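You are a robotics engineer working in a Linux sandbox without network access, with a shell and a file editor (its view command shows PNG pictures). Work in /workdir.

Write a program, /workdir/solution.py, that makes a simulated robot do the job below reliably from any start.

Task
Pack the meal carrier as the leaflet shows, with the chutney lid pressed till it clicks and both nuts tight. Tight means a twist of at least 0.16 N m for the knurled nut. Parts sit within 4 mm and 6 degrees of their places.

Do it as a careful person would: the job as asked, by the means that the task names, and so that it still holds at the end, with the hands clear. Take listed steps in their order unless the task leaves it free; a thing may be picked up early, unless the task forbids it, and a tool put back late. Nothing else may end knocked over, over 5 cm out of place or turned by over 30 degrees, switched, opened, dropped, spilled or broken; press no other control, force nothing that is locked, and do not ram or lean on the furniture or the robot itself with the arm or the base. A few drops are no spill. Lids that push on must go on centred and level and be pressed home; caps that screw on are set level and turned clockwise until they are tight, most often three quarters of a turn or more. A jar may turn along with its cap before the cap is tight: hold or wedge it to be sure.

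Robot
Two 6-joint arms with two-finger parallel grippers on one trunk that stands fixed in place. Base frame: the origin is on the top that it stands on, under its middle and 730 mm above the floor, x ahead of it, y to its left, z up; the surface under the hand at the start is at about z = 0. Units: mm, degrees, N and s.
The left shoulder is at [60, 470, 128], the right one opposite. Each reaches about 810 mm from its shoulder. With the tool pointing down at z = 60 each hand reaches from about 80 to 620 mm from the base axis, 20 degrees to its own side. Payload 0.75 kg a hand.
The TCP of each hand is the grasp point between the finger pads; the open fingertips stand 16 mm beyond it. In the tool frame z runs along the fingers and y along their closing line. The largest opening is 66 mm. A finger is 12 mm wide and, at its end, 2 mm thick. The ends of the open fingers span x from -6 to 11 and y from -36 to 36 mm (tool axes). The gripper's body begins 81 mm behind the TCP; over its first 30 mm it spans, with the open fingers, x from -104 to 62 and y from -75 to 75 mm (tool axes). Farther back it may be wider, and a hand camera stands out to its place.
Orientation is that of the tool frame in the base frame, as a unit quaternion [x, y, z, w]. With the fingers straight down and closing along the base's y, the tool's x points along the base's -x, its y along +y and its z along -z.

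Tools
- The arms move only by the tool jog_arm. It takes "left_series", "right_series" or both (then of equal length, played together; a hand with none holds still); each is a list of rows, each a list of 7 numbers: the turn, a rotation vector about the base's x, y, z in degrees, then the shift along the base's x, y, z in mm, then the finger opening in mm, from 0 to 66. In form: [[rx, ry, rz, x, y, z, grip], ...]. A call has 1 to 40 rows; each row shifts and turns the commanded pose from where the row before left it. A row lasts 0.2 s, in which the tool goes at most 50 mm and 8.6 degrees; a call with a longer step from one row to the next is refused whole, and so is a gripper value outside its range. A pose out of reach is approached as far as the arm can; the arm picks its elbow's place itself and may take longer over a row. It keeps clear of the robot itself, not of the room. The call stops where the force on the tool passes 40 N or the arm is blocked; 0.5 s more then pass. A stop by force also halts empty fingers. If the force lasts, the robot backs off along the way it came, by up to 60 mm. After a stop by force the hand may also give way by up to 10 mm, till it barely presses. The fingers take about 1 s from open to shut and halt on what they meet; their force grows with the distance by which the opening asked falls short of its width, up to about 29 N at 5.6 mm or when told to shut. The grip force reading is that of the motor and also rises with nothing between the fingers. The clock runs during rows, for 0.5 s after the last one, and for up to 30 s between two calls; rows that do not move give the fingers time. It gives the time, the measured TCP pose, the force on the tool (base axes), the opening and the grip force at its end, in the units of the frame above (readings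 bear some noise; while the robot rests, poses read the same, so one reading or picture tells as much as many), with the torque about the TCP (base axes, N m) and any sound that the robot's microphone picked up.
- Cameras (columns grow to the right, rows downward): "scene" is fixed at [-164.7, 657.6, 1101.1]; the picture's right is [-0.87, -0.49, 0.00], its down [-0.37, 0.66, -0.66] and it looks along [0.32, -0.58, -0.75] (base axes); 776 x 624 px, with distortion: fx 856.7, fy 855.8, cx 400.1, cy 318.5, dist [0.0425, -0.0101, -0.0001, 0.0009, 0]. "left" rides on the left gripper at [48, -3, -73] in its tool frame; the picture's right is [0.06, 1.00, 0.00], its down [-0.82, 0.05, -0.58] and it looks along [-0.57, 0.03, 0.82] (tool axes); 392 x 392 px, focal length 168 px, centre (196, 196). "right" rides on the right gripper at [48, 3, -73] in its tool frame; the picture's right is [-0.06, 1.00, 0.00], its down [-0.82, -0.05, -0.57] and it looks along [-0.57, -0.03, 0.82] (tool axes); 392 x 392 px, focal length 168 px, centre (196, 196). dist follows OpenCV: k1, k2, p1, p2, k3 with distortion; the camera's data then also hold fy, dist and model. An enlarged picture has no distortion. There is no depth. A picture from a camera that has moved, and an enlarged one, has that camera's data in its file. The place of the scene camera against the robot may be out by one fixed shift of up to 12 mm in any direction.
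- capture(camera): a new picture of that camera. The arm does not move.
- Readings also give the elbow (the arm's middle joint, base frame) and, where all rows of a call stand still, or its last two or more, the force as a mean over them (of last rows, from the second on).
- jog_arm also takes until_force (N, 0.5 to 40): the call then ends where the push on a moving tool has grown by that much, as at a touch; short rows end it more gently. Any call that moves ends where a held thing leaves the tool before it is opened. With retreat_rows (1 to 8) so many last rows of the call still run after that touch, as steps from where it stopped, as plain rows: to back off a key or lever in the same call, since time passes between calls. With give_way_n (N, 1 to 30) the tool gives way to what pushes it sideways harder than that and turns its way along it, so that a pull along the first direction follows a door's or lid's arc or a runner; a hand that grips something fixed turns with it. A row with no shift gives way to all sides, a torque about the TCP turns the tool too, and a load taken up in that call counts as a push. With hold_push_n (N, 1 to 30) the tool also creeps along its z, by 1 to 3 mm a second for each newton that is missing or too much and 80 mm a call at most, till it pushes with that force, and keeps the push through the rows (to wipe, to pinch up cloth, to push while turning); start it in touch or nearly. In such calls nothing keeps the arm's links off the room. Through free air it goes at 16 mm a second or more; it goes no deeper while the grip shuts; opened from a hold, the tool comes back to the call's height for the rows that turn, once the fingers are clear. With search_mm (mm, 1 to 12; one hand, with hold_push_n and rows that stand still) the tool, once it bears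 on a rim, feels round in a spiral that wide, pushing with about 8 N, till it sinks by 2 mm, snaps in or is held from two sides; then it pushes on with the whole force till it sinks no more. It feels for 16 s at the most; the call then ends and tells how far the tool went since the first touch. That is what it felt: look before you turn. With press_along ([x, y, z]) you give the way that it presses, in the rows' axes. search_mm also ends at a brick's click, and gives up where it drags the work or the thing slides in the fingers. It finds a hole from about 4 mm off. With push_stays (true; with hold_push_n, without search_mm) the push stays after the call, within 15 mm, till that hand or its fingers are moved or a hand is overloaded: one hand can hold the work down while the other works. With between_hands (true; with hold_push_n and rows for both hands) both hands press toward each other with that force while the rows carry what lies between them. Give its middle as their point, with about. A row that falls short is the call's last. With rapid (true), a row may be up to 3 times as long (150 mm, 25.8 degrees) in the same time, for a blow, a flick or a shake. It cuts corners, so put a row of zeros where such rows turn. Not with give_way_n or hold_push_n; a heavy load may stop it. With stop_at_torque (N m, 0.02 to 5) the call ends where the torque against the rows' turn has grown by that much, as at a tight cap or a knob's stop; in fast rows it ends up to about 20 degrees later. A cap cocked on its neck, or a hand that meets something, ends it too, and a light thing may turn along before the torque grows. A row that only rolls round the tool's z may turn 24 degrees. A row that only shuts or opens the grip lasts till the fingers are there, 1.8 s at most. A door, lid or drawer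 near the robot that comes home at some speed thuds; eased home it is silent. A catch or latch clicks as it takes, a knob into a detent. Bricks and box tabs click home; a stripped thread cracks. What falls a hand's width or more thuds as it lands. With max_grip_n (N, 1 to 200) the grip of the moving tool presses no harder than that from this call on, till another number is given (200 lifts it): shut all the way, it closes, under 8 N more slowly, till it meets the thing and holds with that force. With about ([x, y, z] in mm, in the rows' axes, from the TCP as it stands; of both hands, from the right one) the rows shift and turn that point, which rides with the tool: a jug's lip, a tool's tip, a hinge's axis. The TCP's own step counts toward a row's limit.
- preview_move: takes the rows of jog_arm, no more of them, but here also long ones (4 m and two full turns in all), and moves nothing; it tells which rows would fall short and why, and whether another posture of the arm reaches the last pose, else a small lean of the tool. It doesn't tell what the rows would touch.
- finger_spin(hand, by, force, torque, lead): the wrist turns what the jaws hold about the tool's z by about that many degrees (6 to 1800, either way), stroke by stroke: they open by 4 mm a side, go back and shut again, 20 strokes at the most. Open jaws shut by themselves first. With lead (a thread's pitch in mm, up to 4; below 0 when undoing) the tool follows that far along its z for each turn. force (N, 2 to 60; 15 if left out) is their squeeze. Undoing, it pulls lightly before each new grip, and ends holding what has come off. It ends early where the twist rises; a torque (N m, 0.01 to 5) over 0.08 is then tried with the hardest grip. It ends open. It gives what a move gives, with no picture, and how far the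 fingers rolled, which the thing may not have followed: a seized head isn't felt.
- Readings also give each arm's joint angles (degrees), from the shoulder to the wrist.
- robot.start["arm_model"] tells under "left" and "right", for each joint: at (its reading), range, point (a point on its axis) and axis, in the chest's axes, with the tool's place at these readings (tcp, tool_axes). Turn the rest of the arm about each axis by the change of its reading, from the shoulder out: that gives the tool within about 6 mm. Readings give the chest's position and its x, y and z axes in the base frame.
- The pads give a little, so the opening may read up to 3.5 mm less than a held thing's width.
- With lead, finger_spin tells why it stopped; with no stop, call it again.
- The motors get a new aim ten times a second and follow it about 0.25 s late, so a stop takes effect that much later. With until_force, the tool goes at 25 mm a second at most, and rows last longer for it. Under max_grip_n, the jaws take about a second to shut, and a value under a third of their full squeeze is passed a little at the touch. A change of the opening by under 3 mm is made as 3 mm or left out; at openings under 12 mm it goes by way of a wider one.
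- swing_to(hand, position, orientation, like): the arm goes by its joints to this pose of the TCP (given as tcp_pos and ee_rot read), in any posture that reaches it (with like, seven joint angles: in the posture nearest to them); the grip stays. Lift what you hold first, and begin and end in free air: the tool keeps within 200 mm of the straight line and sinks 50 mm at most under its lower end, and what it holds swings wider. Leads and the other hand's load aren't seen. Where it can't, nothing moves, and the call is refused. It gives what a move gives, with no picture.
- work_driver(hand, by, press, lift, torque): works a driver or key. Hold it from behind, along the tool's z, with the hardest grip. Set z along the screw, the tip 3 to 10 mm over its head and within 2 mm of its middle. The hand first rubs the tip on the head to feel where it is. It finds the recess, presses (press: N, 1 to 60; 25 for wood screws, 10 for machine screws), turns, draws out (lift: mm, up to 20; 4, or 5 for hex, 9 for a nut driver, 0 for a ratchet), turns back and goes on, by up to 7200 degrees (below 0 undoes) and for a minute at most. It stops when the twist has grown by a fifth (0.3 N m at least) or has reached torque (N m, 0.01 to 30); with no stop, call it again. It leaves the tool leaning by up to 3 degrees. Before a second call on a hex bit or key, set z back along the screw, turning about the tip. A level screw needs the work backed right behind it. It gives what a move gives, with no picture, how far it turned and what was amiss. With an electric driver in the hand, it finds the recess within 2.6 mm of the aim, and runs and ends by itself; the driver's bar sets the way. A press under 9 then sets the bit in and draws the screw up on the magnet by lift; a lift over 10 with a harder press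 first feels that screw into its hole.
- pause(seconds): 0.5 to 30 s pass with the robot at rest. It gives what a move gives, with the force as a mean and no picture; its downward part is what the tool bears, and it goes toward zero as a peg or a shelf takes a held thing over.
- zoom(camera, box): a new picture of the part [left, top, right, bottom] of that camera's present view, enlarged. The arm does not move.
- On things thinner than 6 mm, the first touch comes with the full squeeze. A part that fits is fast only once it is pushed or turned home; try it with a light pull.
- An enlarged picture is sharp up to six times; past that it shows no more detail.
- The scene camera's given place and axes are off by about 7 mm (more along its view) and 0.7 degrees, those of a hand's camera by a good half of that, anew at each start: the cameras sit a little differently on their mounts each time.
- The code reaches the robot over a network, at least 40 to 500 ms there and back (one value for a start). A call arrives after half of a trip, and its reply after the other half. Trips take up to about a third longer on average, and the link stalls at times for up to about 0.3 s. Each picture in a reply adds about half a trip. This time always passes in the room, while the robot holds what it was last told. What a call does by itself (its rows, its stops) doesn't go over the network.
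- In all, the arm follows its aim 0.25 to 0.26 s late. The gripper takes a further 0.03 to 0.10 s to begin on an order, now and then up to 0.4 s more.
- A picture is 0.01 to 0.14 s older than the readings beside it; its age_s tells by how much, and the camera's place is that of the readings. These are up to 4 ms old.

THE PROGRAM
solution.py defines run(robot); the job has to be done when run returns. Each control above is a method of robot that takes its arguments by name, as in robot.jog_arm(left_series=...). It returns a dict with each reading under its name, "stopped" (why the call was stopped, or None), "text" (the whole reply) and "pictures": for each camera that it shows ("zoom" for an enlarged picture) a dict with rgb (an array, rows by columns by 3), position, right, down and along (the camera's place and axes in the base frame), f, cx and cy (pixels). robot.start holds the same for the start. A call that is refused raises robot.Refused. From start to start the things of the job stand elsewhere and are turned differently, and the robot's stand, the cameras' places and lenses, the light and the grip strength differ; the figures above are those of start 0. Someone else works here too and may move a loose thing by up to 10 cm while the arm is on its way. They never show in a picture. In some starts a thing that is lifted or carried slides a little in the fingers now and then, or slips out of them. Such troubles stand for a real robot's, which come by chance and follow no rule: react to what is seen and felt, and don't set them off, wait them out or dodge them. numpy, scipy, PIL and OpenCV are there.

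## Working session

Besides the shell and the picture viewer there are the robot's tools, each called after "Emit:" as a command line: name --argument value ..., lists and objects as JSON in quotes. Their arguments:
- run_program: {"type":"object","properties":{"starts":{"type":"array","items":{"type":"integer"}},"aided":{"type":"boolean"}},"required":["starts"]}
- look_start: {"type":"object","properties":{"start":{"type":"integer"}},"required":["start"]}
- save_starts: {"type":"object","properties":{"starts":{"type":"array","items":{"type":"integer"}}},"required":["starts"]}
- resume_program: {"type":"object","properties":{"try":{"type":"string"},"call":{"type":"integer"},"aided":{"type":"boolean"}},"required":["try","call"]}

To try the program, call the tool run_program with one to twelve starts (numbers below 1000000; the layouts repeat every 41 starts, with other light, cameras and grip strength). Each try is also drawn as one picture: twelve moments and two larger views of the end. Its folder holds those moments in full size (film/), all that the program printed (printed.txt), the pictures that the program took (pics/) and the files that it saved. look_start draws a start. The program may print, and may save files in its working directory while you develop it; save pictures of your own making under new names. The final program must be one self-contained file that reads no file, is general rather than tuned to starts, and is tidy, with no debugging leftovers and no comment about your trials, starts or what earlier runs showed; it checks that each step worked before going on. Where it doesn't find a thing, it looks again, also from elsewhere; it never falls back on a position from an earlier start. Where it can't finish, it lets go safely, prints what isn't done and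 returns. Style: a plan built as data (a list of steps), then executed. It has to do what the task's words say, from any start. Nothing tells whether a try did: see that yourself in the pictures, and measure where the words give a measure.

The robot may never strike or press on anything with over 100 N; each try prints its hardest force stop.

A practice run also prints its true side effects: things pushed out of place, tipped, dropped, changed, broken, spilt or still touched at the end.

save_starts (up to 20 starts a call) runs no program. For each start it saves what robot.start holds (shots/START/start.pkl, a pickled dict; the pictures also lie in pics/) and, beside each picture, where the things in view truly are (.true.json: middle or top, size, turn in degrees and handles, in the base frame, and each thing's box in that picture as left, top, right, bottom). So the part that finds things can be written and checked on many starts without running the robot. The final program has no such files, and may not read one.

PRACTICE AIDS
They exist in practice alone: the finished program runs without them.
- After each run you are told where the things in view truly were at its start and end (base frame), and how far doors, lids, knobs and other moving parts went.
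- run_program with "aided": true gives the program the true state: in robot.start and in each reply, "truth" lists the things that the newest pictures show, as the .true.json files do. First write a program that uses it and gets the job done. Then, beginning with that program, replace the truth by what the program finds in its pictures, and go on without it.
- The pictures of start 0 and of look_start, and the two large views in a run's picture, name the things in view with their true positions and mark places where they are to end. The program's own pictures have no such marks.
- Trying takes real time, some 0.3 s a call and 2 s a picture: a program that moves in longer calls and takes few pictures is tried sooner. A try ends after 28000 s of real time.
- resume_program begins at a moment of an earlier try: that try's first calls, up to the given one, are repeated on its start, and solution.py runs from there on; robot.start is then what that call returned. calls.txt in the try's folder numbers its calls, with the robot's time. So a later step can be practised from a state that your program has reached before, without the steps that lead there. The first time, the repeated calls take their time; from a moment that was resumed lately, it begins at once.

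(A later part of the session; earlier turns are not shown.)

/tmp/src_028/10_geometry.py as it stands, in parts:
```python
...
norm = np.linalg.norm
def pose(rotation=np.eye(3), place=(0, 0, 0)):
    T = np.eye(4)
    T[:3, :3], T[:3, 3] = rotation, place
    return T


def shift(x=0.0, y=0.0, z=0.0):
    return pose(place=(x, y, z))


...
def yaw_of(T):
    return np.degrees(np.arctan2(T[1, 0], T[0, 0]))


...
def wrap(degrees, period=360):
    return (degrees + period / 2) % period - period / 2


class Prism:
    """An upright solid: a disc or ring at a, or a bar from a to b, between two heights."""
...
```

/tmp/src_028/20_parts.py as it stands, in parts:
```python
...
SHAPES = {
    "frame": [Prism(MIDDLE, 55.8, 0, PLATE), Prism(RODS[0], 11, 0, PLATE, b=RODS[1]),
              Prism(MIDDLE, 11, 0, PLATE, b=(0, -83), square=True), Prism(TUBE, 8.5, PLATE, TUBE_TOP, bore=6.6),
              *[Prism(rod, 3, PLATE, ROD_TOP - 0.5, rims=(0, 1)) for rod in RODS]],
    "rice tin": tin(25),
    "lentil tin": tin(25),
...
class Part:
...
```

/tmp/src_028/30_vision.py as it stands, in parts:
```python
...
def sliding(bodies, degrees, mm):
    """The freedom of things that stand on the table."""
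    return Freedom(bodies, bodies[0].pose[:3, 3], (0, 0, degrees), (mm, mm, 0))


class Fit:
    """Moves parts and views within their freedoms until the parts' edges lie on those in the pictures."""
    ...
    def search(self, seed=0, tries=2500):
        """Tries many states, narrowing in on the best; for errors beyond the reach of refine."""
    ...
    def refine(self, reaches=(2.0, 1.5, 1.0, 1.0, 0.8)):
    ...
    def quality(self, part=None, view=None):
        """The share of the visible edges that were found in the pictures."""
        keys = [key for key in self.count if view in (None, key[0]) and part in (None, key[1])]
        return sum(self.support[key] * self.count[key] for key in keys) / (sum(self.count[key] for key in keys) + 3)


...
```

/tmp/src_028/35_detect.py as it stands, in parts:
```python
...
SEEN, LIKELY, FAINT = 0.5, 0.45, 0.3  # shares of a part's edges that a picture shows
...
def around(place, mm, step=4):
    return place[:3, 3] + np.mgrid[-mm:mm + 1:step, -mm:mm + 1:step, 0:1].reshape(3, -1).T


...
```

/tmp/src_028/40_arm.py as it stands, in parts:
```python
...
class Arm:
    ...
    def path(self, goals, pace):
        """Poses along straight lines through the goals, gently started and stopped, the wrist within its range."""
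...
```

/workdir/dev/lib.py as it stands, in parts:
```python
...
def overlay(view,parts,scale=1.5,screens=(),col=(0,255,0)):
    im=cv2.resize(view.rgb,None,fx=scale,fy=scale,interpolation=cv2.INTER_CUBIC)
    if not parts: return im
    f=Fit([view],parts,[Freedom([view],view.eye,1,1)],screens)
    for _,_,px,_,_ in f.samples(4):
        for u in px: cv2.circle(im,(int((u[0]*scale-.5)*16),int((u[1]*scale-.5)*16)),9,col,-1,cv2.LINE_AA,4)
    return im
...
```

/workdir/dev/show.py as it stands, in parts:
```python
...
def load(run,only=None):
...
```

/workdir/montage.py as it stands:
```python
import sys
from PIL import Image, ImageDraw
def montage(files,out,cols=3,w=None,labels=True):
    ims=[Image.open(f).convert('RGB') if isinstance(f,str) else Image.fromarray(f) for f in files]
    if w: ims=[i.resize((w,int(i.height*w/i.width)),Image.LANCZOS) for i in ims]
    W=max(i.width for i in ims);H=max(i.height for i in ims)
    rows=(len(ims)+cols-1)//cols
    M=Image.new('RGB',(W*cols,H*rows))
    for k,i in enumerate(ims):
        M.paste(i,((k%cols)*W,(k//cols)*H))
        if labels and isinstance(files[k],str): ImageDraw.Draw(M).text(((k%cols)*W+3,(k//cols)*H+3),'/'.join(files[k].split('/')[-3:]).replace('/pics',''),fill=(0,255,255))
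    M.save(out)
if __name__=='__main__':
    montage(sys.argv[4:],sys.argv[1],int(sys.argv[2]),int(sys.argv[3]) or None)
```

View /workdir/runs/028_start24/film.png

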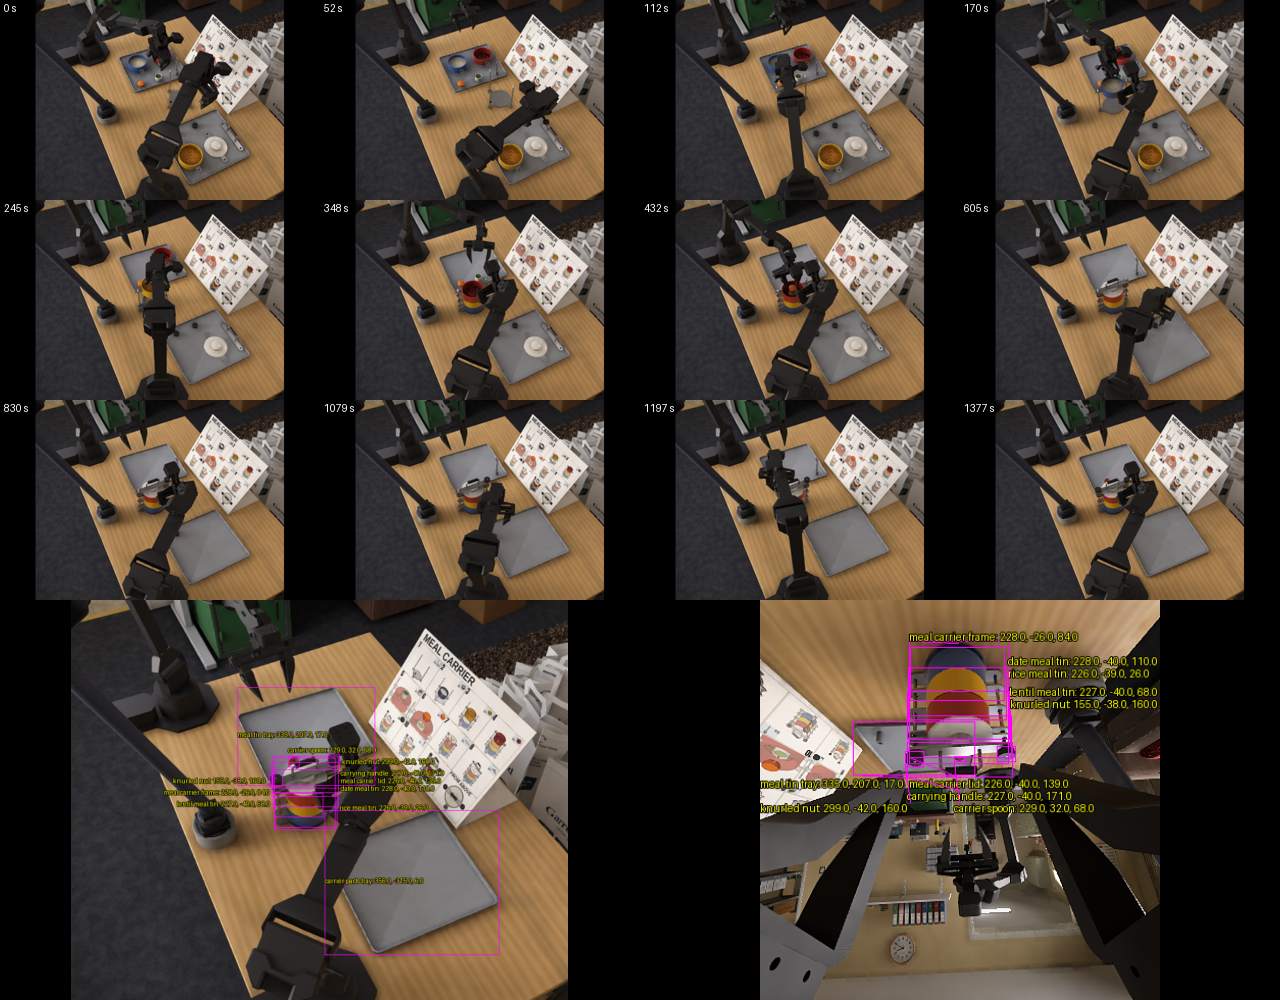

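```bash
cd /workdir && awk '$2>830 && $2<1110' runs/028_start24/calls.txt | awk '{printf "%s:%s:%s ", $1,$2,substr($4,1,3)}'; echo; ls runs/028_start24/pics | grep png | tr '\n' ' ' | cut -c1-5000 | tail -c 2200
```

```text
438:836.5:jog 439:836.7:zoo 440:839.5:jog 441:841.0:jog 442:841.2:zoo 443:843.2:jog 444:845.7:jog 445:845.9:cap 446:847.9:jog 447:848.1:zoo 448:850.4:jog 449:850.5:zoo 450:854.9:jog 451:855.2:zoo 452:857.9:jog 453:859.4:jog 454:859.6:zoo 455:862.2:jog 456:863.9:jog 457:865.7:jog 458:867.6:jog 459:869.1:jog 460:870.6:jog 461:870.8:zoo 462:873.7:jog 463:876.2:jog 464:876.4:cap 465:878.4:jog 466:878.6:zoo 467:880.8:jog 468:881.0:zoo 469:885.4:jog 470:885.6:zoo 471:888.4:jog 472:889.9:jog 473:890.1:zoo 474:892.8:jog 475:894.6:jog 476:896.3:jog 477:898.0:jog 478:899.5:jog 479:900.8:jog 480:902.2:jog 481:902.4:zoo 482:904.3:jog 483:906.0:jog 484:907.5:jog 485:910.0:jog 486:912.5:jog 487:912.7:cap 488:914.7:jog 489:914.9:zoo 490:917.1:jog 491:917.3:zoo 492:921.5:jog 493:921.6:zoo 494:924.6:jog 495:926.1:jog 496:926.3:zoo 497:928.9:jog 498:930.6:jog 499:932.3:jog 500:933.8:jog 501:935.2:jog 502:936.7:jog 503:938.0:jog 504:938.2:zoo 505:941.2:jog 506:943.7:jog 507:943.9:cap 508:945.9:jog 509:946.1:zoo 510:948.3:jog 511:948.5:zoo 512:952.5:jog 513:952.7:zoo 514:955.5:jog 515:955.7:zoo 516:958.2:jog 517:959.9:jog 518:961.7:jog 519:963.4:jog 520:964.9:jog 521:966.4:jog 522:967.8:jog 523:968.0:zoo 524:971.0:jog 525:973.5:jog 526:973.7:cap 527:975.7:jog 528:975.9:zoo 529:978.1:jog 530:978.4:zoo 531:982.4:jog 532:982.6:zoo 533:985.4:jog 534:986.9:jog 535:988.5:jog 536:988.7:zoo 537:991.3:jog 538:993.0:jog 539:994.7:jog 540:996.5:jog 541:998.0:jog 542:999.4:jog 543:1000.7:jog 544:1000.9:zoo 545:1003.9:jog 546:1006.5:jog 547:1006.7:cap 548:1008.7:jog 549:1008.9:zoo 550:1011.1:jog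 551:1011.3:zoo 552:1015.4:jog 553:1015.6:zoo 554:1018.3:jog 555:1020.0:jog 556:1020.3:zoo 557:1022.9:jog 558:1024.6:jog 559:1026.3:jog 560:1028.0:jog 561:1029.6:jog 562:1031.1:jog 563:1032.6:jog 564:1032.8:zoo 565:1035.6:jog 566:1038.2:jog 567:1038.4:cap 568:1040.1:jog 569:1040.3:zoo 570:1042.6:jog 571:1042.8:zoo 572:1047.1:jog 573:1047.3:zoo 574:1050.0:jog 575:1051.5:jog 576:1053.0:jog 577:1053.2:zoo 578:1055.8:jog 579:1057.6:jog 580:1059.3:jog 581:1061.0:jog 582:1062.3:jog 583:1063.6:jog 584:1064.9:jog 585:1065.1:zoo 586:1068.0:jog 587:1070.5:jog 588:1070.7:cap 589:1072.6:jog 590:1072.8:zoo 591:1075.1:jog 592:1075.3:zoo 593:1079.4:jog 594:1079.6:zoo 595:1082.5:jog 596:1084.0:jog 597:1084.2:zoo 598:1086.8:jog 599:1088.3:jog 600:1090.0:jog 601:1091.7:jog 602:1093.0:jog 603:1094.3:jog 604:1095.7:jog 605:1095.9:zoo 606:1097.8:jog 607:1099.5:jog 608:1101.5:jog 609:1103.0:jog 610:1104.5:jog 611:1106.6:jog 612:1108.9:jog 
png 225_zoom.png 227_zoom.png 231_zoom.png 235_zoom.png 239_zoom.png 240_zoom.png 249_zoom.png 250_left.png 252_zoom.png 253_left.png 258_zoom.png 259_left.png 263_zoom.png 264_zoom.png 267_zoom.png 268_zoom.png 274_zoom.png 275_zoom.png 278_zoom.png 282_zoom.png 285_right.png 289_zoom.png 290_zoom.png 296_zoom.png 297_zoom.png 299_zoom.png 300_zoom.png 303_zoom.png 304_right.png 306_zoom.png 307_right.png 311_zoom.png 312_zoom.png 315_zoom.png 318_zoom.png 321_zoom.png 325_zoom.png 326_zoom.png 330_zoom.png 331_zoom.png 334_zoom.png 335_zoom.png 338_zoom.png 339_zoom.png 341_zoom.png 342_zoom.png 346_zoom.png 347_zoom.png 349_zoom.png 352_zoom.png 354_zoom.png 358_zoom.png 359_zoom.png 368_zoom.png 369_zoom.png 378_zoom.png 379_zoom.png 381_zoom.png 382_zoom.png 384_zoom.png 385_zoom.png 389_zoom.png 390_zoom.png 393_zoom.png 394_zoom.png 395_zoom.png 396_zoom.png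 413_zoom.png 414_zoom.png 427_zoom.png 428_zoom.png 442_zoom.png 443_zoom.png 448_zoom.png 449_zoom.png 459_zoom.png 460_zoom.png 479_zoom.png 481_zoom.png 483_zoom.png 486_zoom.png 489_right.png 491_zoom.png 493_zoom.png 495_zoom.png 498_zoom.png 505_zoom.png 509_right.png 511_zoom.png 513_zoom.png 515_zoom.png 518_zoom.png 526_zoom.png 532_right.png 534_zoom.png 536_zoom.png 539_zoom.png 542_zoom.png 550_zoom.png 553_right.png 555_zoom.png 557_zoom.png 559_zoom.png 561_zoom.png 569_zoom.png 573_right.png 575_zoom.png 577_zoom.png 579_zoom.png 583_zoom.png 591_zoom.png 594_right.png 596_zoom.png 598_zoom.png 600_zoom.png 603_zoom.png 612_zoom.png 615_right.png 617_zoom.png 619_zoom.png 621_zoom.png 625_zoom.png 633_zoom.png 636_right.png 638_zoom.png 640_zoom.png 643_zoom.png 646_zoom.png 654_zoom.png 663_zoom.png 664_zoom.png 670_zoom.png 671_zoom.png 673_zoom.png 674_zoom.png 677_zoom.png 678_zoom.png 683_zoom.png 684_zoom.png 687_zoom.png 688_zoom.png 691_zoom.png 692_zoom.png 707_zoom.png 708_zoom.png 725_zoom.png 726_zoom.png 737_zoom.png 738_zoom.png 745_zoom.png 746_zoom.png 774_zoom.png 775_zoom.png 777_zoom.png 782_zoom.png 784_zoom.png 789_zoom.png 790_zoom.png 796_zoom.png 797_zoom.png 799_zoom.png 800_zoom.png 803_zoom.png 804_left.png 806_zoom.png 807_left.png 811_zoom.png 812_zoom.png 
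```

```bash
cd /workdir/runs/028_start24/pics && python /workdir/montage.py /tmp/m.png 6 300 479_zoom.png 481_zoom.png 483_zoom.png 486_zoom.png 489_right.png 491_zoom.png 493_zoom.png 495_zoom.png 498_zoom.png 505_zoom.png 509_right.png 511_zoom.png 513_zoom.png 515_zoom.png 518_zoom.png 526_zoom.png 532_right.png 534_zoom.png 536_zoom.png 539_zoom.png 542_zoom.png 550_zoom.png 553_right.png 555_zoom.png; python - <<'E'
import json
for n in (479,481,483,486,489,491,493,495,498,505,509,511,513,515,518,526,532,534,536,539,542,550):
    import glob
    f=glob.glob(f'{n}_*.json')[0];d=json.load(open(f));print(f,{k:d[k] for k in d if k in('position','along')})
E
```

```text
479_zoom.json {'position': [226.2, 206.4, 298.3], 'along': [0.0158, -0.9727, -0.2314]}
481_zoom.json {'position': [222.6, -282.3, 299.8], 'along': [0.0579, 0.9728, -0.2245]}
483_zoom.json {'position': [220.4, -276.2, 220.2], 'along': [0.3277, 0.4776, -0.8152]}
486_zoom.json {'position': [217.8, -279.1, 131.9], 'along': [0.3438, 0.4852, -0.804]}
489_right.json {'position': [220.3, -278.0, 300.0], 'along': [0.3484, 0.4986, -0.7937]}
491_zoom.json {'position': [180.5, -312.5, 303.8], 'along': [0.3968, 0.4395, -0.8058]}
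493_zoom.json {'position': [168.4, -394.5, 300.7], 'along': [0.5275, 0.2634, -0.8077]}
495_zoom.json {'position': [184.1, -317.4, 217.9], 'along': [0.318, 0.4792, -0.8181]}
498_zoom.json {'position': [184.2, -318.2, 130.2], 'along': [0.3355, 0.4901, -0.8045]}
505_zoom.json {'position': [184.9, -317.8, 99.4], 'along': [0.3389, 0.4956, -0.7997]}
509_right.json {'position': [185.4, -318.9, 298.8], 'along': [0.3391, 0.5068, -0.7926]}
511_zoom.json {'position': [182.3, -305.9, 298.9], 'along': [0.3895, 0.4235, -0.8179]}
513_zoom.json {'position': [172.4, -393.8, 302.7], 'along': [0.523, 0.2756, -0.8065]}
515_zoom.json {'position': [187.6, -311.8, 218.8], 'along': [0.3206, 0.4794, -0.817]}
518_zoom.json {'position': [186.0, -313.6, 129.3], 'along': [0.3361, 0.4917, -0.8033]}
526_zoom.json {'position': [187.6, -313.7, 99.6], 'along': [0.3409, 0.4907, -0.8019]}
532_right.json {'position': [190.1, -309.5, 301.5], 'along': [0.334, 0.4991, -0.7996]}
534_zoom.json {'position': [186.3, -300.3, 297.9], 'along': [0.3877, 0.4277, -0.8166]}
536_zoom.json {'position': [176.1, -388.9, 301.8], 'along': [0.5214, 0.2805, -0.8059]}
539_zoom.json {'position': [190.9, -307.2, 218.9], 'along': [0.3214, 0.4793, -0.8167]}
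542_zoom.json {'position': [190.7, -306.4, 129.8], 'along': [0.3373, 0.4878, -0.8052]}
550_zoom.json {'position': [190.9, -309.1, 99.5], 'along': [0.3241, 0.4975, -0.8047]}
```

View /tmp/m.png

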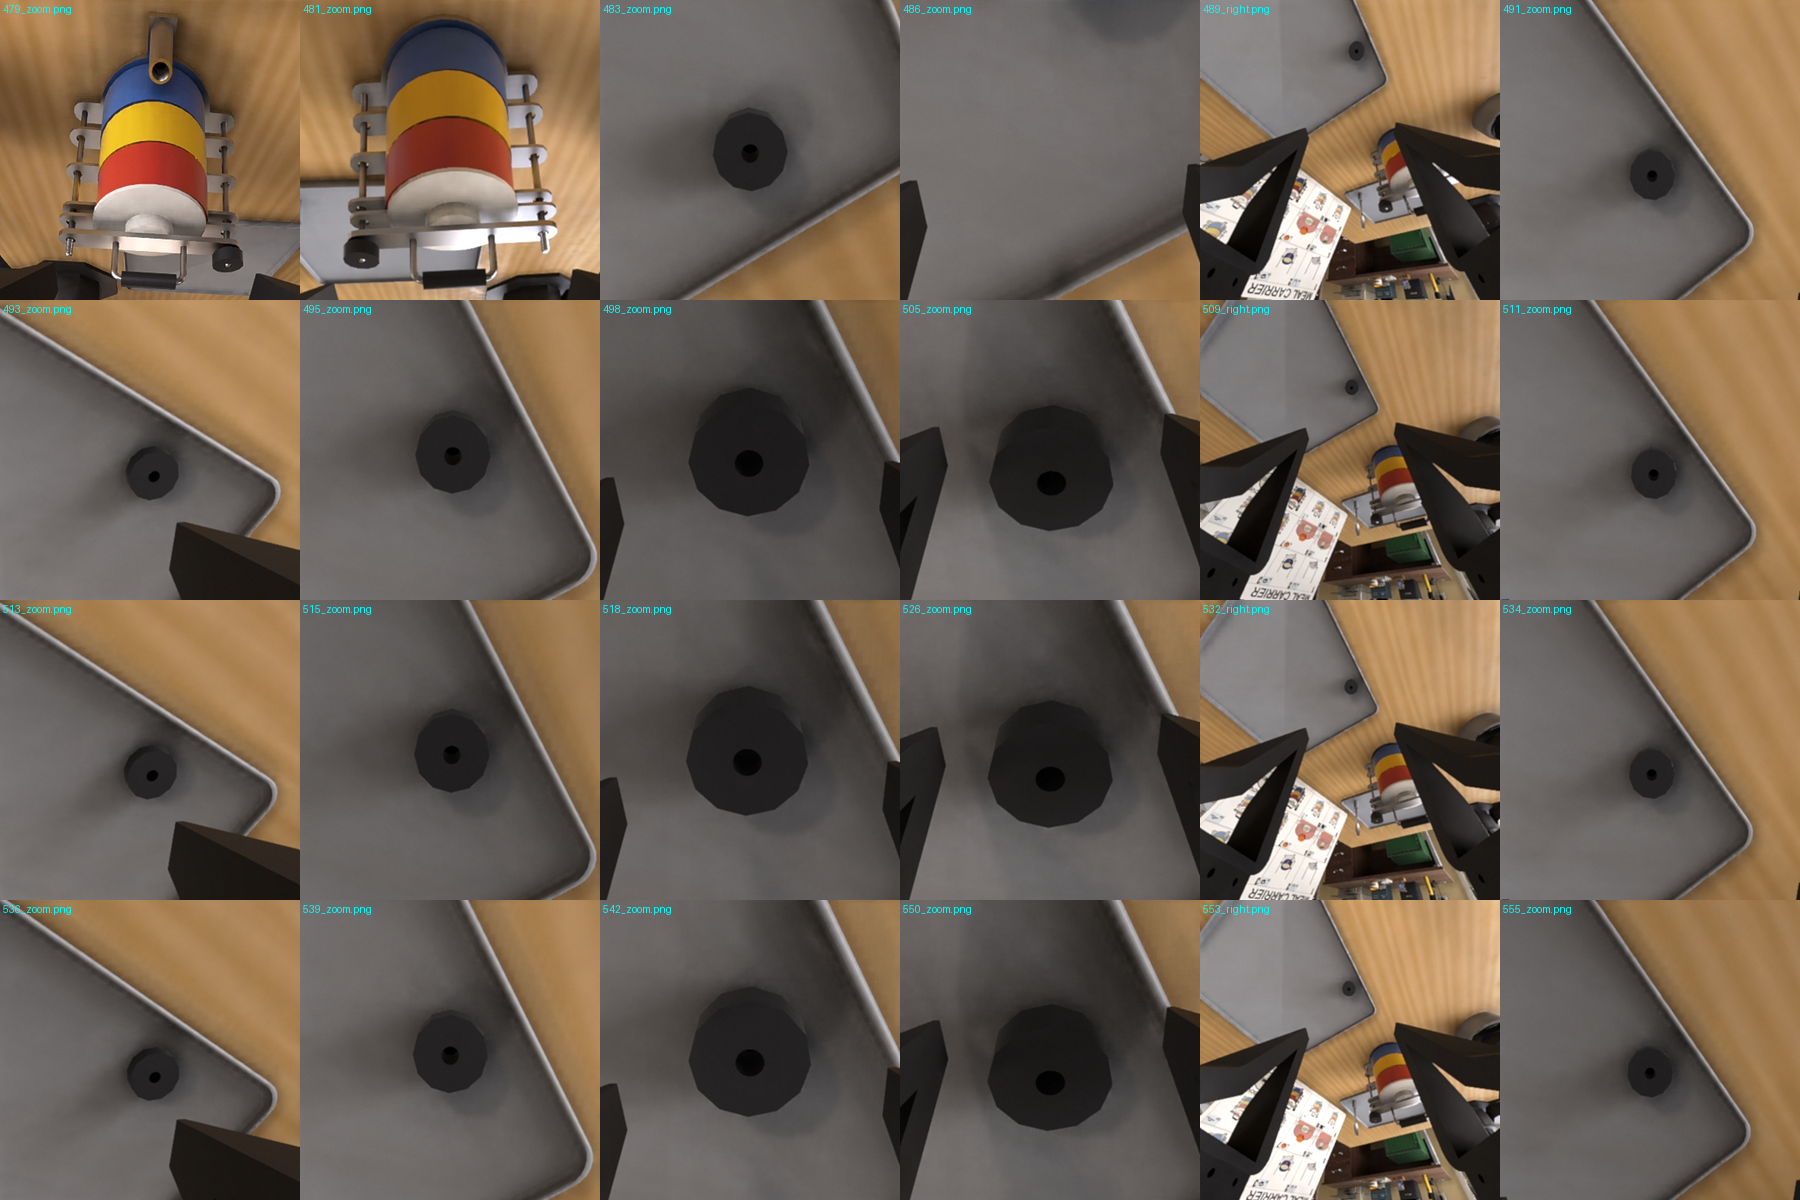

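```bash
cd /workdir && python - <<'E'
import json,glob
for s in (0,3,7,12,19):
    for f in glob.glob(f'shots/{s}/pics/*scene*.true.json')+glob.glob(f'shots/{s}/*scene*.true.json'):
        d=json.load(open(f))
        L=d if isinstance(d,list) else d.get('things',d)
        for t in L:
            if 'tray' in t['name']: print(s,t)
E
ls dev; cat dev/show.py | head -40; sed -n 140,170p dev/hooks.py | cut -c1-250
```

```text
0 {'name': 'meal tin tray', 'centre': [315.0, 200.0, 17.0], 'size': [280.0, 310.0, 34.0], 'yaw': -90.0, 'tilt': 0, 'foot_top_z': [0.0, 34.0], 'box': [127, 389, 407, 618]}
0 {'name': 'carrier parts tray', 'centre': [332.0, -322.0, 6.0], 'size': [280.0, 310.0, 12.0], 'yaw': -90.0, 'tilt': 0, 'foot_top_z': [0.0, 12.0], 'box': [317, 198, 534, 353]}
3 {'name': 'meal tin tray', 'centre': [340.0, 220.0, 17.0], 'size': [280.0, 310.0, 34.0], 'yaw': -90.0, 'tilt': 0, 'foot_top_z': [0.0, 34.0], 'box': [80, 380, 374, 587]}
3 {'name': 'carrier parts tray', 'centre': [335.0, -339.0, 6.0], 'size': [280.0, 310.0, 12.0], 'yaw': -92.0, 'tilt': 0, 'foot_top_z': [0.0, 12.0], 'box': [338, 227, 521, 344]}
7 {'name': 'carrier parts tray', 'centre': [334.0, -338.0, 6.0], 'size': [280.0, 310.0, 12.0], 'yaw': -90.0, 'tilt': 0, 'foot_top_z': [0.0, 12.0], 'box': [478, 224, 663, 426]}
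7 {'name': 'meal tin tray', 'centre': [309.0, 219.0, 17.0], 'size': [280.0, 310.0, 34.0], 'yaw': -81.0, 'tilt': 0, 'foot_top_z': [0.0, 34.0], 'box': [159, 189, 332, 366]}
12 {'name': 'carrier parts tray', 'centre': [344.0, -332.0, 6.0], 'size': [280.0, 310.0, 12.0], 'yaw': -95.0, 'tilt': 0, 'foot_top_z': [0.0, 12.0], 'box': [425, 221, 604, 338]}
19 {'name': 'meal tin tray', 'centre': [330.0, 203.0, 17.0], 'size': [280.0, 310.0, 34.0], 'yaw': -86.0, 'tilt': 0, 'foot_top_z': [0.0, 34.0], 'box': [102, 394, 394, 600]}
19 {'name': 'carrier parts tray', 'centre': [336.0, -333.0, 6.0], 'size': [280.0, 310.0, 12.0], 'yaw': -87.0, 'tilt': 0, 'foot_top_z': [0.0, 12.0], 'box': [338, 236, 543, 364]}
aid.py
armerr.py
armfit.py
base0.py
bench.py
cell1.py
det_test.py
det_test1.py
ev.pkl
ev.py
exp.py
exp2.py
fingers.py
fitgeo.py
fitgeo2.py
fric.py
fric2.py
fric_an.py
geo.py
hooks.py
inject.py
kin.py
lg.sh
lib.py
loc_test.py
make_ev.py
make_reg.py
mech1.py
mkdrops.py
mock.py
reg2.py
resume.py
show.py
trim_an.py
under.py
import sys;sys.path.insert(0,'/workdir/dev')
from lib import *
def records(d):
    f=open(d+'/views.pkl','rb')
    while True:
        try: e=pickle.load(f)
        except Exception: return
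        yield from (e if isinstance(e,list) else [e])
def load(run,only=None):
    d=glob.glob(f'/workdir/runs/{run}*')[0] if not os.path.exists(run) else run
    out={}
    for e in records(d):
        if only is not None and e['n'] not in only: continue
        v=View(dict(rgb=cv2.imdecode(e['png'],-1),f=e['f'],cx=e['cx'],cy=e['cy']),e['pose'],e['angles'])
        v.clear=np.unpackbits(e['clear'])[:v.clear.size].reshape(v.clear.shape)
        v.e=e;v.parts=[Part(n,T,k) for n,k,T,_,_ in e['fit']];out[e['n']]=v
    return out
if __name__=='__main__':
    V=load(sys.argv[1],[int(a.rstrip('r')) for a in sys.argv[4:]]);cols=int(sys.argv[2]);scale=float(sys.argv[3]);ims=[]
    for a in sys.argv[4:]:
        raw=a.endswith('r');v=V[int(a.rstrip('r'))]
        im=overlay(v,[] if raw else v.parts,scale);cv2.putText(im,a+v.e['side'][0],(4,16),0,.55,(255,0,255),2);ims.append(im)
    montage(ims,'/tmp/m.png',cols)
        try: return old(self,arm,step,*a,**k)
        except Exception as e: log('TROUBLE',repr(e));raise
_run=run
def run(robot):
    global Packer
    st=min(pickle.loads(base64.b64decode(RESUME)),key=lambda s:abs(s['clock']-robot.start['clock'])+1000*min(norm(np.radians(robot.start[h+'_joint angles'])[Arm.JOINTS]-s['arms'][h]['angles']) for h in('left','right'))) if 'RESUME' in globals() else 
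    spy=_SPY[0]=Spy(robot,st['n'] if st else 0);t=time.process_time()
    if st:
        pk=_restore(st,spy);Packer.__new__=lambda cls,*a:pk;Packer.__init__=lambda *a:None;PLAN[:]=_PLAN[st['i']:st['until']+1];log('resumed',st['i'],st['n'],st['clock'],robot.start['clock'])
        if st['recover']:
            a=pk.arms[PLAN[0].side];a.take(robot.start);a.slack=np.zeros(6);a.opening=0 if a.width<1 else a.width;a.command=Rotation.from_quat(robot.start[a.side+'_ee_rot']);name=PLAN[0].action.replace(' ','_');real=getattr(Packer,name)
            def first(*a):
                if st.pop('recover',0): raise Trouble('resumed')
                return real(*a)
            setattr(Packer,name,first)
    if 'UNTIL' in globals(): PLAN[:]=[s for s in PLAN if _PLAN.index(s)<=UNTIL]
    try: _run(spy)
    except Exception: log(traceback.format_exc());print(traceback.format_exc()[-500:])
    finally: dump();print('calls',spy.n,'pics',spy.pics,'cpu %.0f'%(time.process_time()-t))
```

```bash
cd /workdir && cat dev/lib.py | head -40 && cat > dev/tray_test.py <<'E'
import sys;sys.path.insert(0,'/workdir/dev')
from show import *
import time
SHAPES["tray"]=[Prism((-145,y),1.8,4,12,b=(145,y),rims=(0,1)) for y in (-138.2,138.2)]+[Prism((x,-130),1.8,4,12,b=(x,130),rims=(0,1)) for x in (-153.2,153.2)]
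ims=[]
for d in sys.argv[1:]:
    V=load(d,range(0,24));
    for side in ('left','right'):
        vs=[v for n,v in sorted(V.items()) if v.e['side']==side][:4]
        parts=vs[-1].parts
        mid=np.mean([p.pose[:3,3] for p in parts if p.kind!='frame'],axis=0)
        tray=Part('tray');t=time.process_time()
        r=search(vs,tray,around(shift(*mid[:2]),72),parts,range(0,180,3),FAINT)
        T=[t for v in vs for t in v.e['truth'] or [] if 'tray' in t['name'] and (t['centre'][1]>0)==(side=='left')]
        q=Fit(vs,[tray],[sliding([tray],.1,.1)],parts).refine().quality() if r else 0
        err=np.mean([p.pose[:2,3]-min(([*t['centre'][:2]] for v in vs for t in v.e['truth'] if 'tray' not in t['name']),key=lambda c:norm(c-p.pose[:2,3])) for p in parts if p.kind!='frame'],axis=0)
        print(d,side,len(parts),r,'%.1fs q %.2f'%(time.process_time()-t,q),(tray.pose[:2,3]-T[0]['centre'][:2]-err).round(1) if r and T else '',round(wrap(yaw_of(tray.pose)-T[0]['yaw']-90,180),1) if r and T else '','mid',(mid[:2]-T[0]['centre'][:2]).round() if T else '',flush=True)
        if r and len(ims)<8: ims+=[overlay(v,[tray],1.2) for v in vs]
montage(ims,'/tmp/m.png',4)
E
OMP_NUM_THREADS=1 python dev/tray_test.py runs/027_start59 runs/027_start60 runs/027_start82
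```

```text
import glob,sys,pickle,os
_root='/workdir'
sys.path.insert(0,_root)
for _f in sorted(glob.glob(_root+'/src/*.py')): exec(compile(open(_f).read(),_f,'exec'))
from montage import montage
np.set_printoptions(precision=2,suppress=True,linewidth=200)
KIND={'meal carrier frame':'frame','rice meal tin':'rice tin','lentil meal tin':'lentil tin','date meal tin':'date tin','meal carrier lid':'carrier lid','carrying handle':'handle','chutney pot':'chutney pot','chutney lid':'chutney lid','knurled nut':'nut','carrier spoon':'spoon'}
def true_parts(truth):
    out=[]
    for t in truth:
        if t['name'] not in KIND: continue
        T=upright([*t['centre'][:2],t['foot_top_z'][0]],t['yaw'])
        if 'frame' in t['name']: T=T@shift(y=13.6)
        out.append(Part(KIND[t['name']],place=T))
    return out
def overlay(view,parts,scale=1.5,screens=(),col=(0,255,0)):
    im=cv2.resize(view.rgb,None,fx=scale,fy=scale,interpolation=cv2.INTER_CUBIC)
    if not parts: return im
    f=Fit([view],parts,[Freedom([view],view.eye,1,1)],screens)
    for _,_,px,_,_ in f.samples(4):
        for u in px: cv2.circle(im,(int((u[0]*scale-.5)*16),int((u[1]*scale-.5)*16)),9,col,-1,cv2.LINE_AA,4)
    return im
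def tool_read(r,h): return pose(Rotation.from_quat(r[h+'_ee_rot']).as_matrix(),r[h+'_tcp_pos'])
def plot(Y,title='',w=450,h=300):
    Y=np.array(Y,float).reshape(len(Y),-1);im=np.full((h,w,3),255,np.uint8);lo,hi=Y.min(),Y.max();hi+=1e-9
    fy=lambda y:int(h-12-(y-lo)/(hi-lo)*(h-36));st=10**np.floor(np.log10((hi-lo)/2));st*=2 if (hi-lo)/st>10 else 1
    for g in np.arange(np.ceil(lo/st),hi/st)*st: cv2.line(im,(0,fy(g)),(w,fy(g)),(215,215,215));cv2.putText(im,'%.3g'%g,(0,fy(g)),0,.35,(0,0,0))
    for y,c in zip(Y.T,[(0,0,220),(230,120,0),(0,160,0),(220,0,0),(150,0,200),(100,100,100)]):
        P=np.array([(int(30+i*(w-40)/max(1,len(y)-1)),fy(v)) for i,v in enumerate(y)]);cv2.polylines(im,[P],False,c,1,cv2.LINE_AA)
        for p in P: cv2.circle(im,tuple(map(int,p)),2,c,-1)
    cv2.putText(im,title,(30,14),0,.45,(0,0,0));return im
runs/027_start59 left 5 True 12.4s q 0.61 [ 1.1 -1.2] -0.4 mid [  4. -47.]
runs/027_start59 right 6 True 15.0s q 0.61 [ 1.2 -1.8] 0.6 mid [ 4. 22.]
runs/027_start60 left 5 True 13.3s q 0.72 [-0.2 -0.7] 1.2 mid [ -0. -40.]
runs/027_start60 right 6 True 12.7s q 0.75 [1.  0.1] 0.3 mid [-1. 24.]
runs/027_start82 left 5 True 13.9s q 0.75 [ 0.5 -0.7] 1.0 mid [  3. -41.]
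runs/027_start82 right 6 True 13.6s q 0.65 [-0.6 -1.1] 0.3 mid [ 1. 23.]
```

```bash
cd /workdir && cp /tmp/m.png /tmp/m0.png && sed -i 's/r=search(vs,tray,around(shift(\*mid\[:2\]),72),parts,range(0,180,3),FAINT)/r=search(vs[:2],tray,around(shift(*mid[:2]),72),parts,range(0,180,4),FAINT)/' dev/tray_test.py && (OMP_NUM_THREADS=1 python dev/tray_test.py runs/027_start* runs/026_start4* runs/026_start5[1-3] > /tmp/a.txt & OMP_NUM_THREADS=1 python dev/tray_test.py runs/025_start4[2-57-9] runs/025_start50 runs/026_start5[4-8] > /tmp/b.txt; wait); cat /tmp/a.txt /tmp/b.txt | cut -c6-
```

```text
027_start59 left 5 True 5.7s q 0.61 [ 1.  -1.1] -0.4 mid [  4. -47.]
027_start59 right 6 True 5.9s q 0.61 [-1.2 -2.3] 0.8 mid [ 4. 22.]
027_start60 left 5 True 5.5s q 0.72 [-0.4 -0.8] 1.1 mid [ -0. -40.]
027_start60 right 6 True 5.5s q 0.72 [ 1.9 -2.6] 0.6 mid [-1. 24.]
027_start82 left 5 True 5.1s q 0.76 [ 0.3 -0.9] 1.0 mid [  3. -41.]
027_start82 right 6 True 5.3s q 0.63 [-1.8 -1.5] 0.7 mid [ 1. 23.]
027_start83 left 5 True 5.3s q 0.74 [-0.1 -0.7] -0.3 mid [  1. -44.]
027_start83 right 6 True 5.2s q 0.63 [-0.5 -1.6] -0.6 mid [10. 25.]
027_start84 left 5 True 5.5s q 0.72 [-1.3 -1.3] -0.6 mid [ -3. -52.]
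027_start84 right 6 True 5.0s q 0.62 [-1.8 -1.6] -0.8 mid [ 1. 24.]
027_start85 left 5 True 5.2s q 0.64 [-1.9 -1.5] -0.9 mid [  4. -54.]
027_start85 right 6 True 4.9s q 0.72 [-0.8 -1.7] 1.5 mid [-5. 33.]
027_start86 left 5 True 5.4s q 0.72 [-1.1 -1.2] -1.1 mid [-12. -52.]
027_start86 right 6 True 5.4s q 0.63 [-0.7 -1.8] 1.3 mid [-2. 26.]
027_start87 left 5 True 4.6s q 0.63 [-1.1 -0.8] -1.4 mid [ -5. -56.]
027_start87 right 6 True 5.2s q 0.68 [-2.4 -1.4] 1.1 mid [-0. 27.]
027_start88 left 5 True 5.5s q 0.72 [-0.  -1.5] -1.8 mid [ -1. -59.]
027_start88 right 6 True 5.4s q 0.62 [ 0.3 -2.4] -1.4 mid [ 4. 12.]
027_start89 left 5 True 5.3s q 0.65 [ 0.5 -0.6] 0.1 mid [ 12. -43.]
027_start89 right 6 True 5.0s q 0.68 [-1.6 -2. ] 0.5 mid [-6. 30.]
026_start41 left 5 True 5.2s q 0.72 [ 0.1 -0.8] 1.0 mid [  3. -41.]
026_start41 right 6 True 5.0s q 0.54 [-2.1 -1.6] 0.1 mid [ 1. 24.]
026_start46 left 5 True 4.7s q 0.61 [-0.7 -1.2] -1.6 mid [ -6. -57.]
026_start46 right 6 True 5.6s q 0.64 [ 0.9 -1.9] 1.0 mid [-0. 27.]
026_start51 left 5 True 4.9s q 0.66 [-2.5 -1.3] -0.1 mid [  2. -43.]
026_start51 right 6 True 5.2s q 0.70 [ 1.  -1.8] -0.2 mid [ 5. 21.]
026_start52 left 5 True 5.0s q 0.65 [-0.1 -1.4] 0.2 mid [  4. -43.]
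026_start52 right 6 True 5.9s q 0.69 [ 0.6 -0.7] 0.6 mid [10. 21.]
026_start53 left 5 True 5.2s q 0.74 [-0.7 -1.7] 0.9 mid [ -0. -43.]
026_start53 right 6 True 4.8s q 0.66 [0.1 0.4] 1.6 mid [ 3. 27.]
025_start42 left 5 True 5.7s q 0.71 [-0.  -0.9] -0.4 mid [  1. -45.]
025_start42 right 6 True 6.3s q 0.70 [-1.8 -1.2] 0.3 mid [10. 25.]
025_start43 left 5 True 5.5s q 0.52 [-1.9 -1. ] 0.1 mid [ -2. -50.]
025_start43 right 6 True 4.9s q 0.59 [-2.6 -2.7] 0.4 mid [ 2. 24.]
025_start44 left 5 True 5.3s q 0.72 [-2.3 -1.1] -0.7 mid [  4. -53.]
025_start44 right 6 True 4.9s q 0.56 [-1.2 -3.1] 1.1 mid [-5. 33.]
025_start45 left 5 True 5.1s q 0.65 [ 1.9 -1.7] -1.0 mid [-11. -51.]
025_start45 right 6 True 5.3s q 0.71 [ 1.1 -1.8] 0.8 mid [-1. 25.]
025_start47 left 5 True 5.5s q 0.71 [ 0.2 -1.5] -1.6 mid [ -1. -59.]
025_start47 right 6 True 5.3s q 0.62 [-0.8 -2.5] -1.5 mid [ 5. 12.]
025_start48 left 5 True 5.1s q 0.68 [ 0.5 -0.9] 0.0 mid [ 12. -43.]
025_start48 right 6 True 5.0s q 0.65 [-0.8 -1.9] 0.8 mid [-5. 30.]
025_start49 left 5 True 5.4s q 0.73 [ 2.  -1.6] -1.2 mid [-14. -52.]
025_start49 right 6 True 5.7s q 0.65 [ 0.9 -2.4] 0.8 mid [-3. 27.]
025_start50 left 5 True 6.2s q 0.62 [ 0.5 -1.1] 0.3 mid [  7. -48.]
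025_start50 right 6 True 5.6s q 0.62 [-0.9 -1.1] -1.4 mid [ 7. 14.]
026_start54 left 5 True 5.4s q 0.69 [-2.8 -1.5] 0.6 mid [ -4. -46.]
026_start54 right 6 True 4.9s q 0.51 [-2.2 -3.7] 0.5 mid [ 5. 24.]
026_start55 left 5 True 4.7s q 0.64 [ 2.1 -1.3] -0.8 mid [ -6. -54.]
026_start55 right 6 True 5.2s q 0.66 [-1.  -2.2] -0.5 mid [ 2. 23.]
026_start56 left 5 True 5.0s q 0.72 [ 2.3 -1.1] -2.1 mid [  2. -55.]
026_start56 right 6 True 5.1s q 0.63 [-2.2 -1.2] -0.5 mid [-0. 18.]
026_start57 left 5 True 4.8s q 0.59 [-2.5 -1.7] -0.5 mid [ -4. -55.]
026_start57 right 6 True 5.2s q 0.60 [-1.4 -1.4] 0.6 mid [-2. 26.]
026_start58 left 5 True 4.6s q 0.65 [ 2.1 -0.9] -1.8 mid [ -5. -56.]
026_start58 right 6 True 5.2s q 0.69 [-0.5 -1.5] 0.8 mid [-1. 23.]
```

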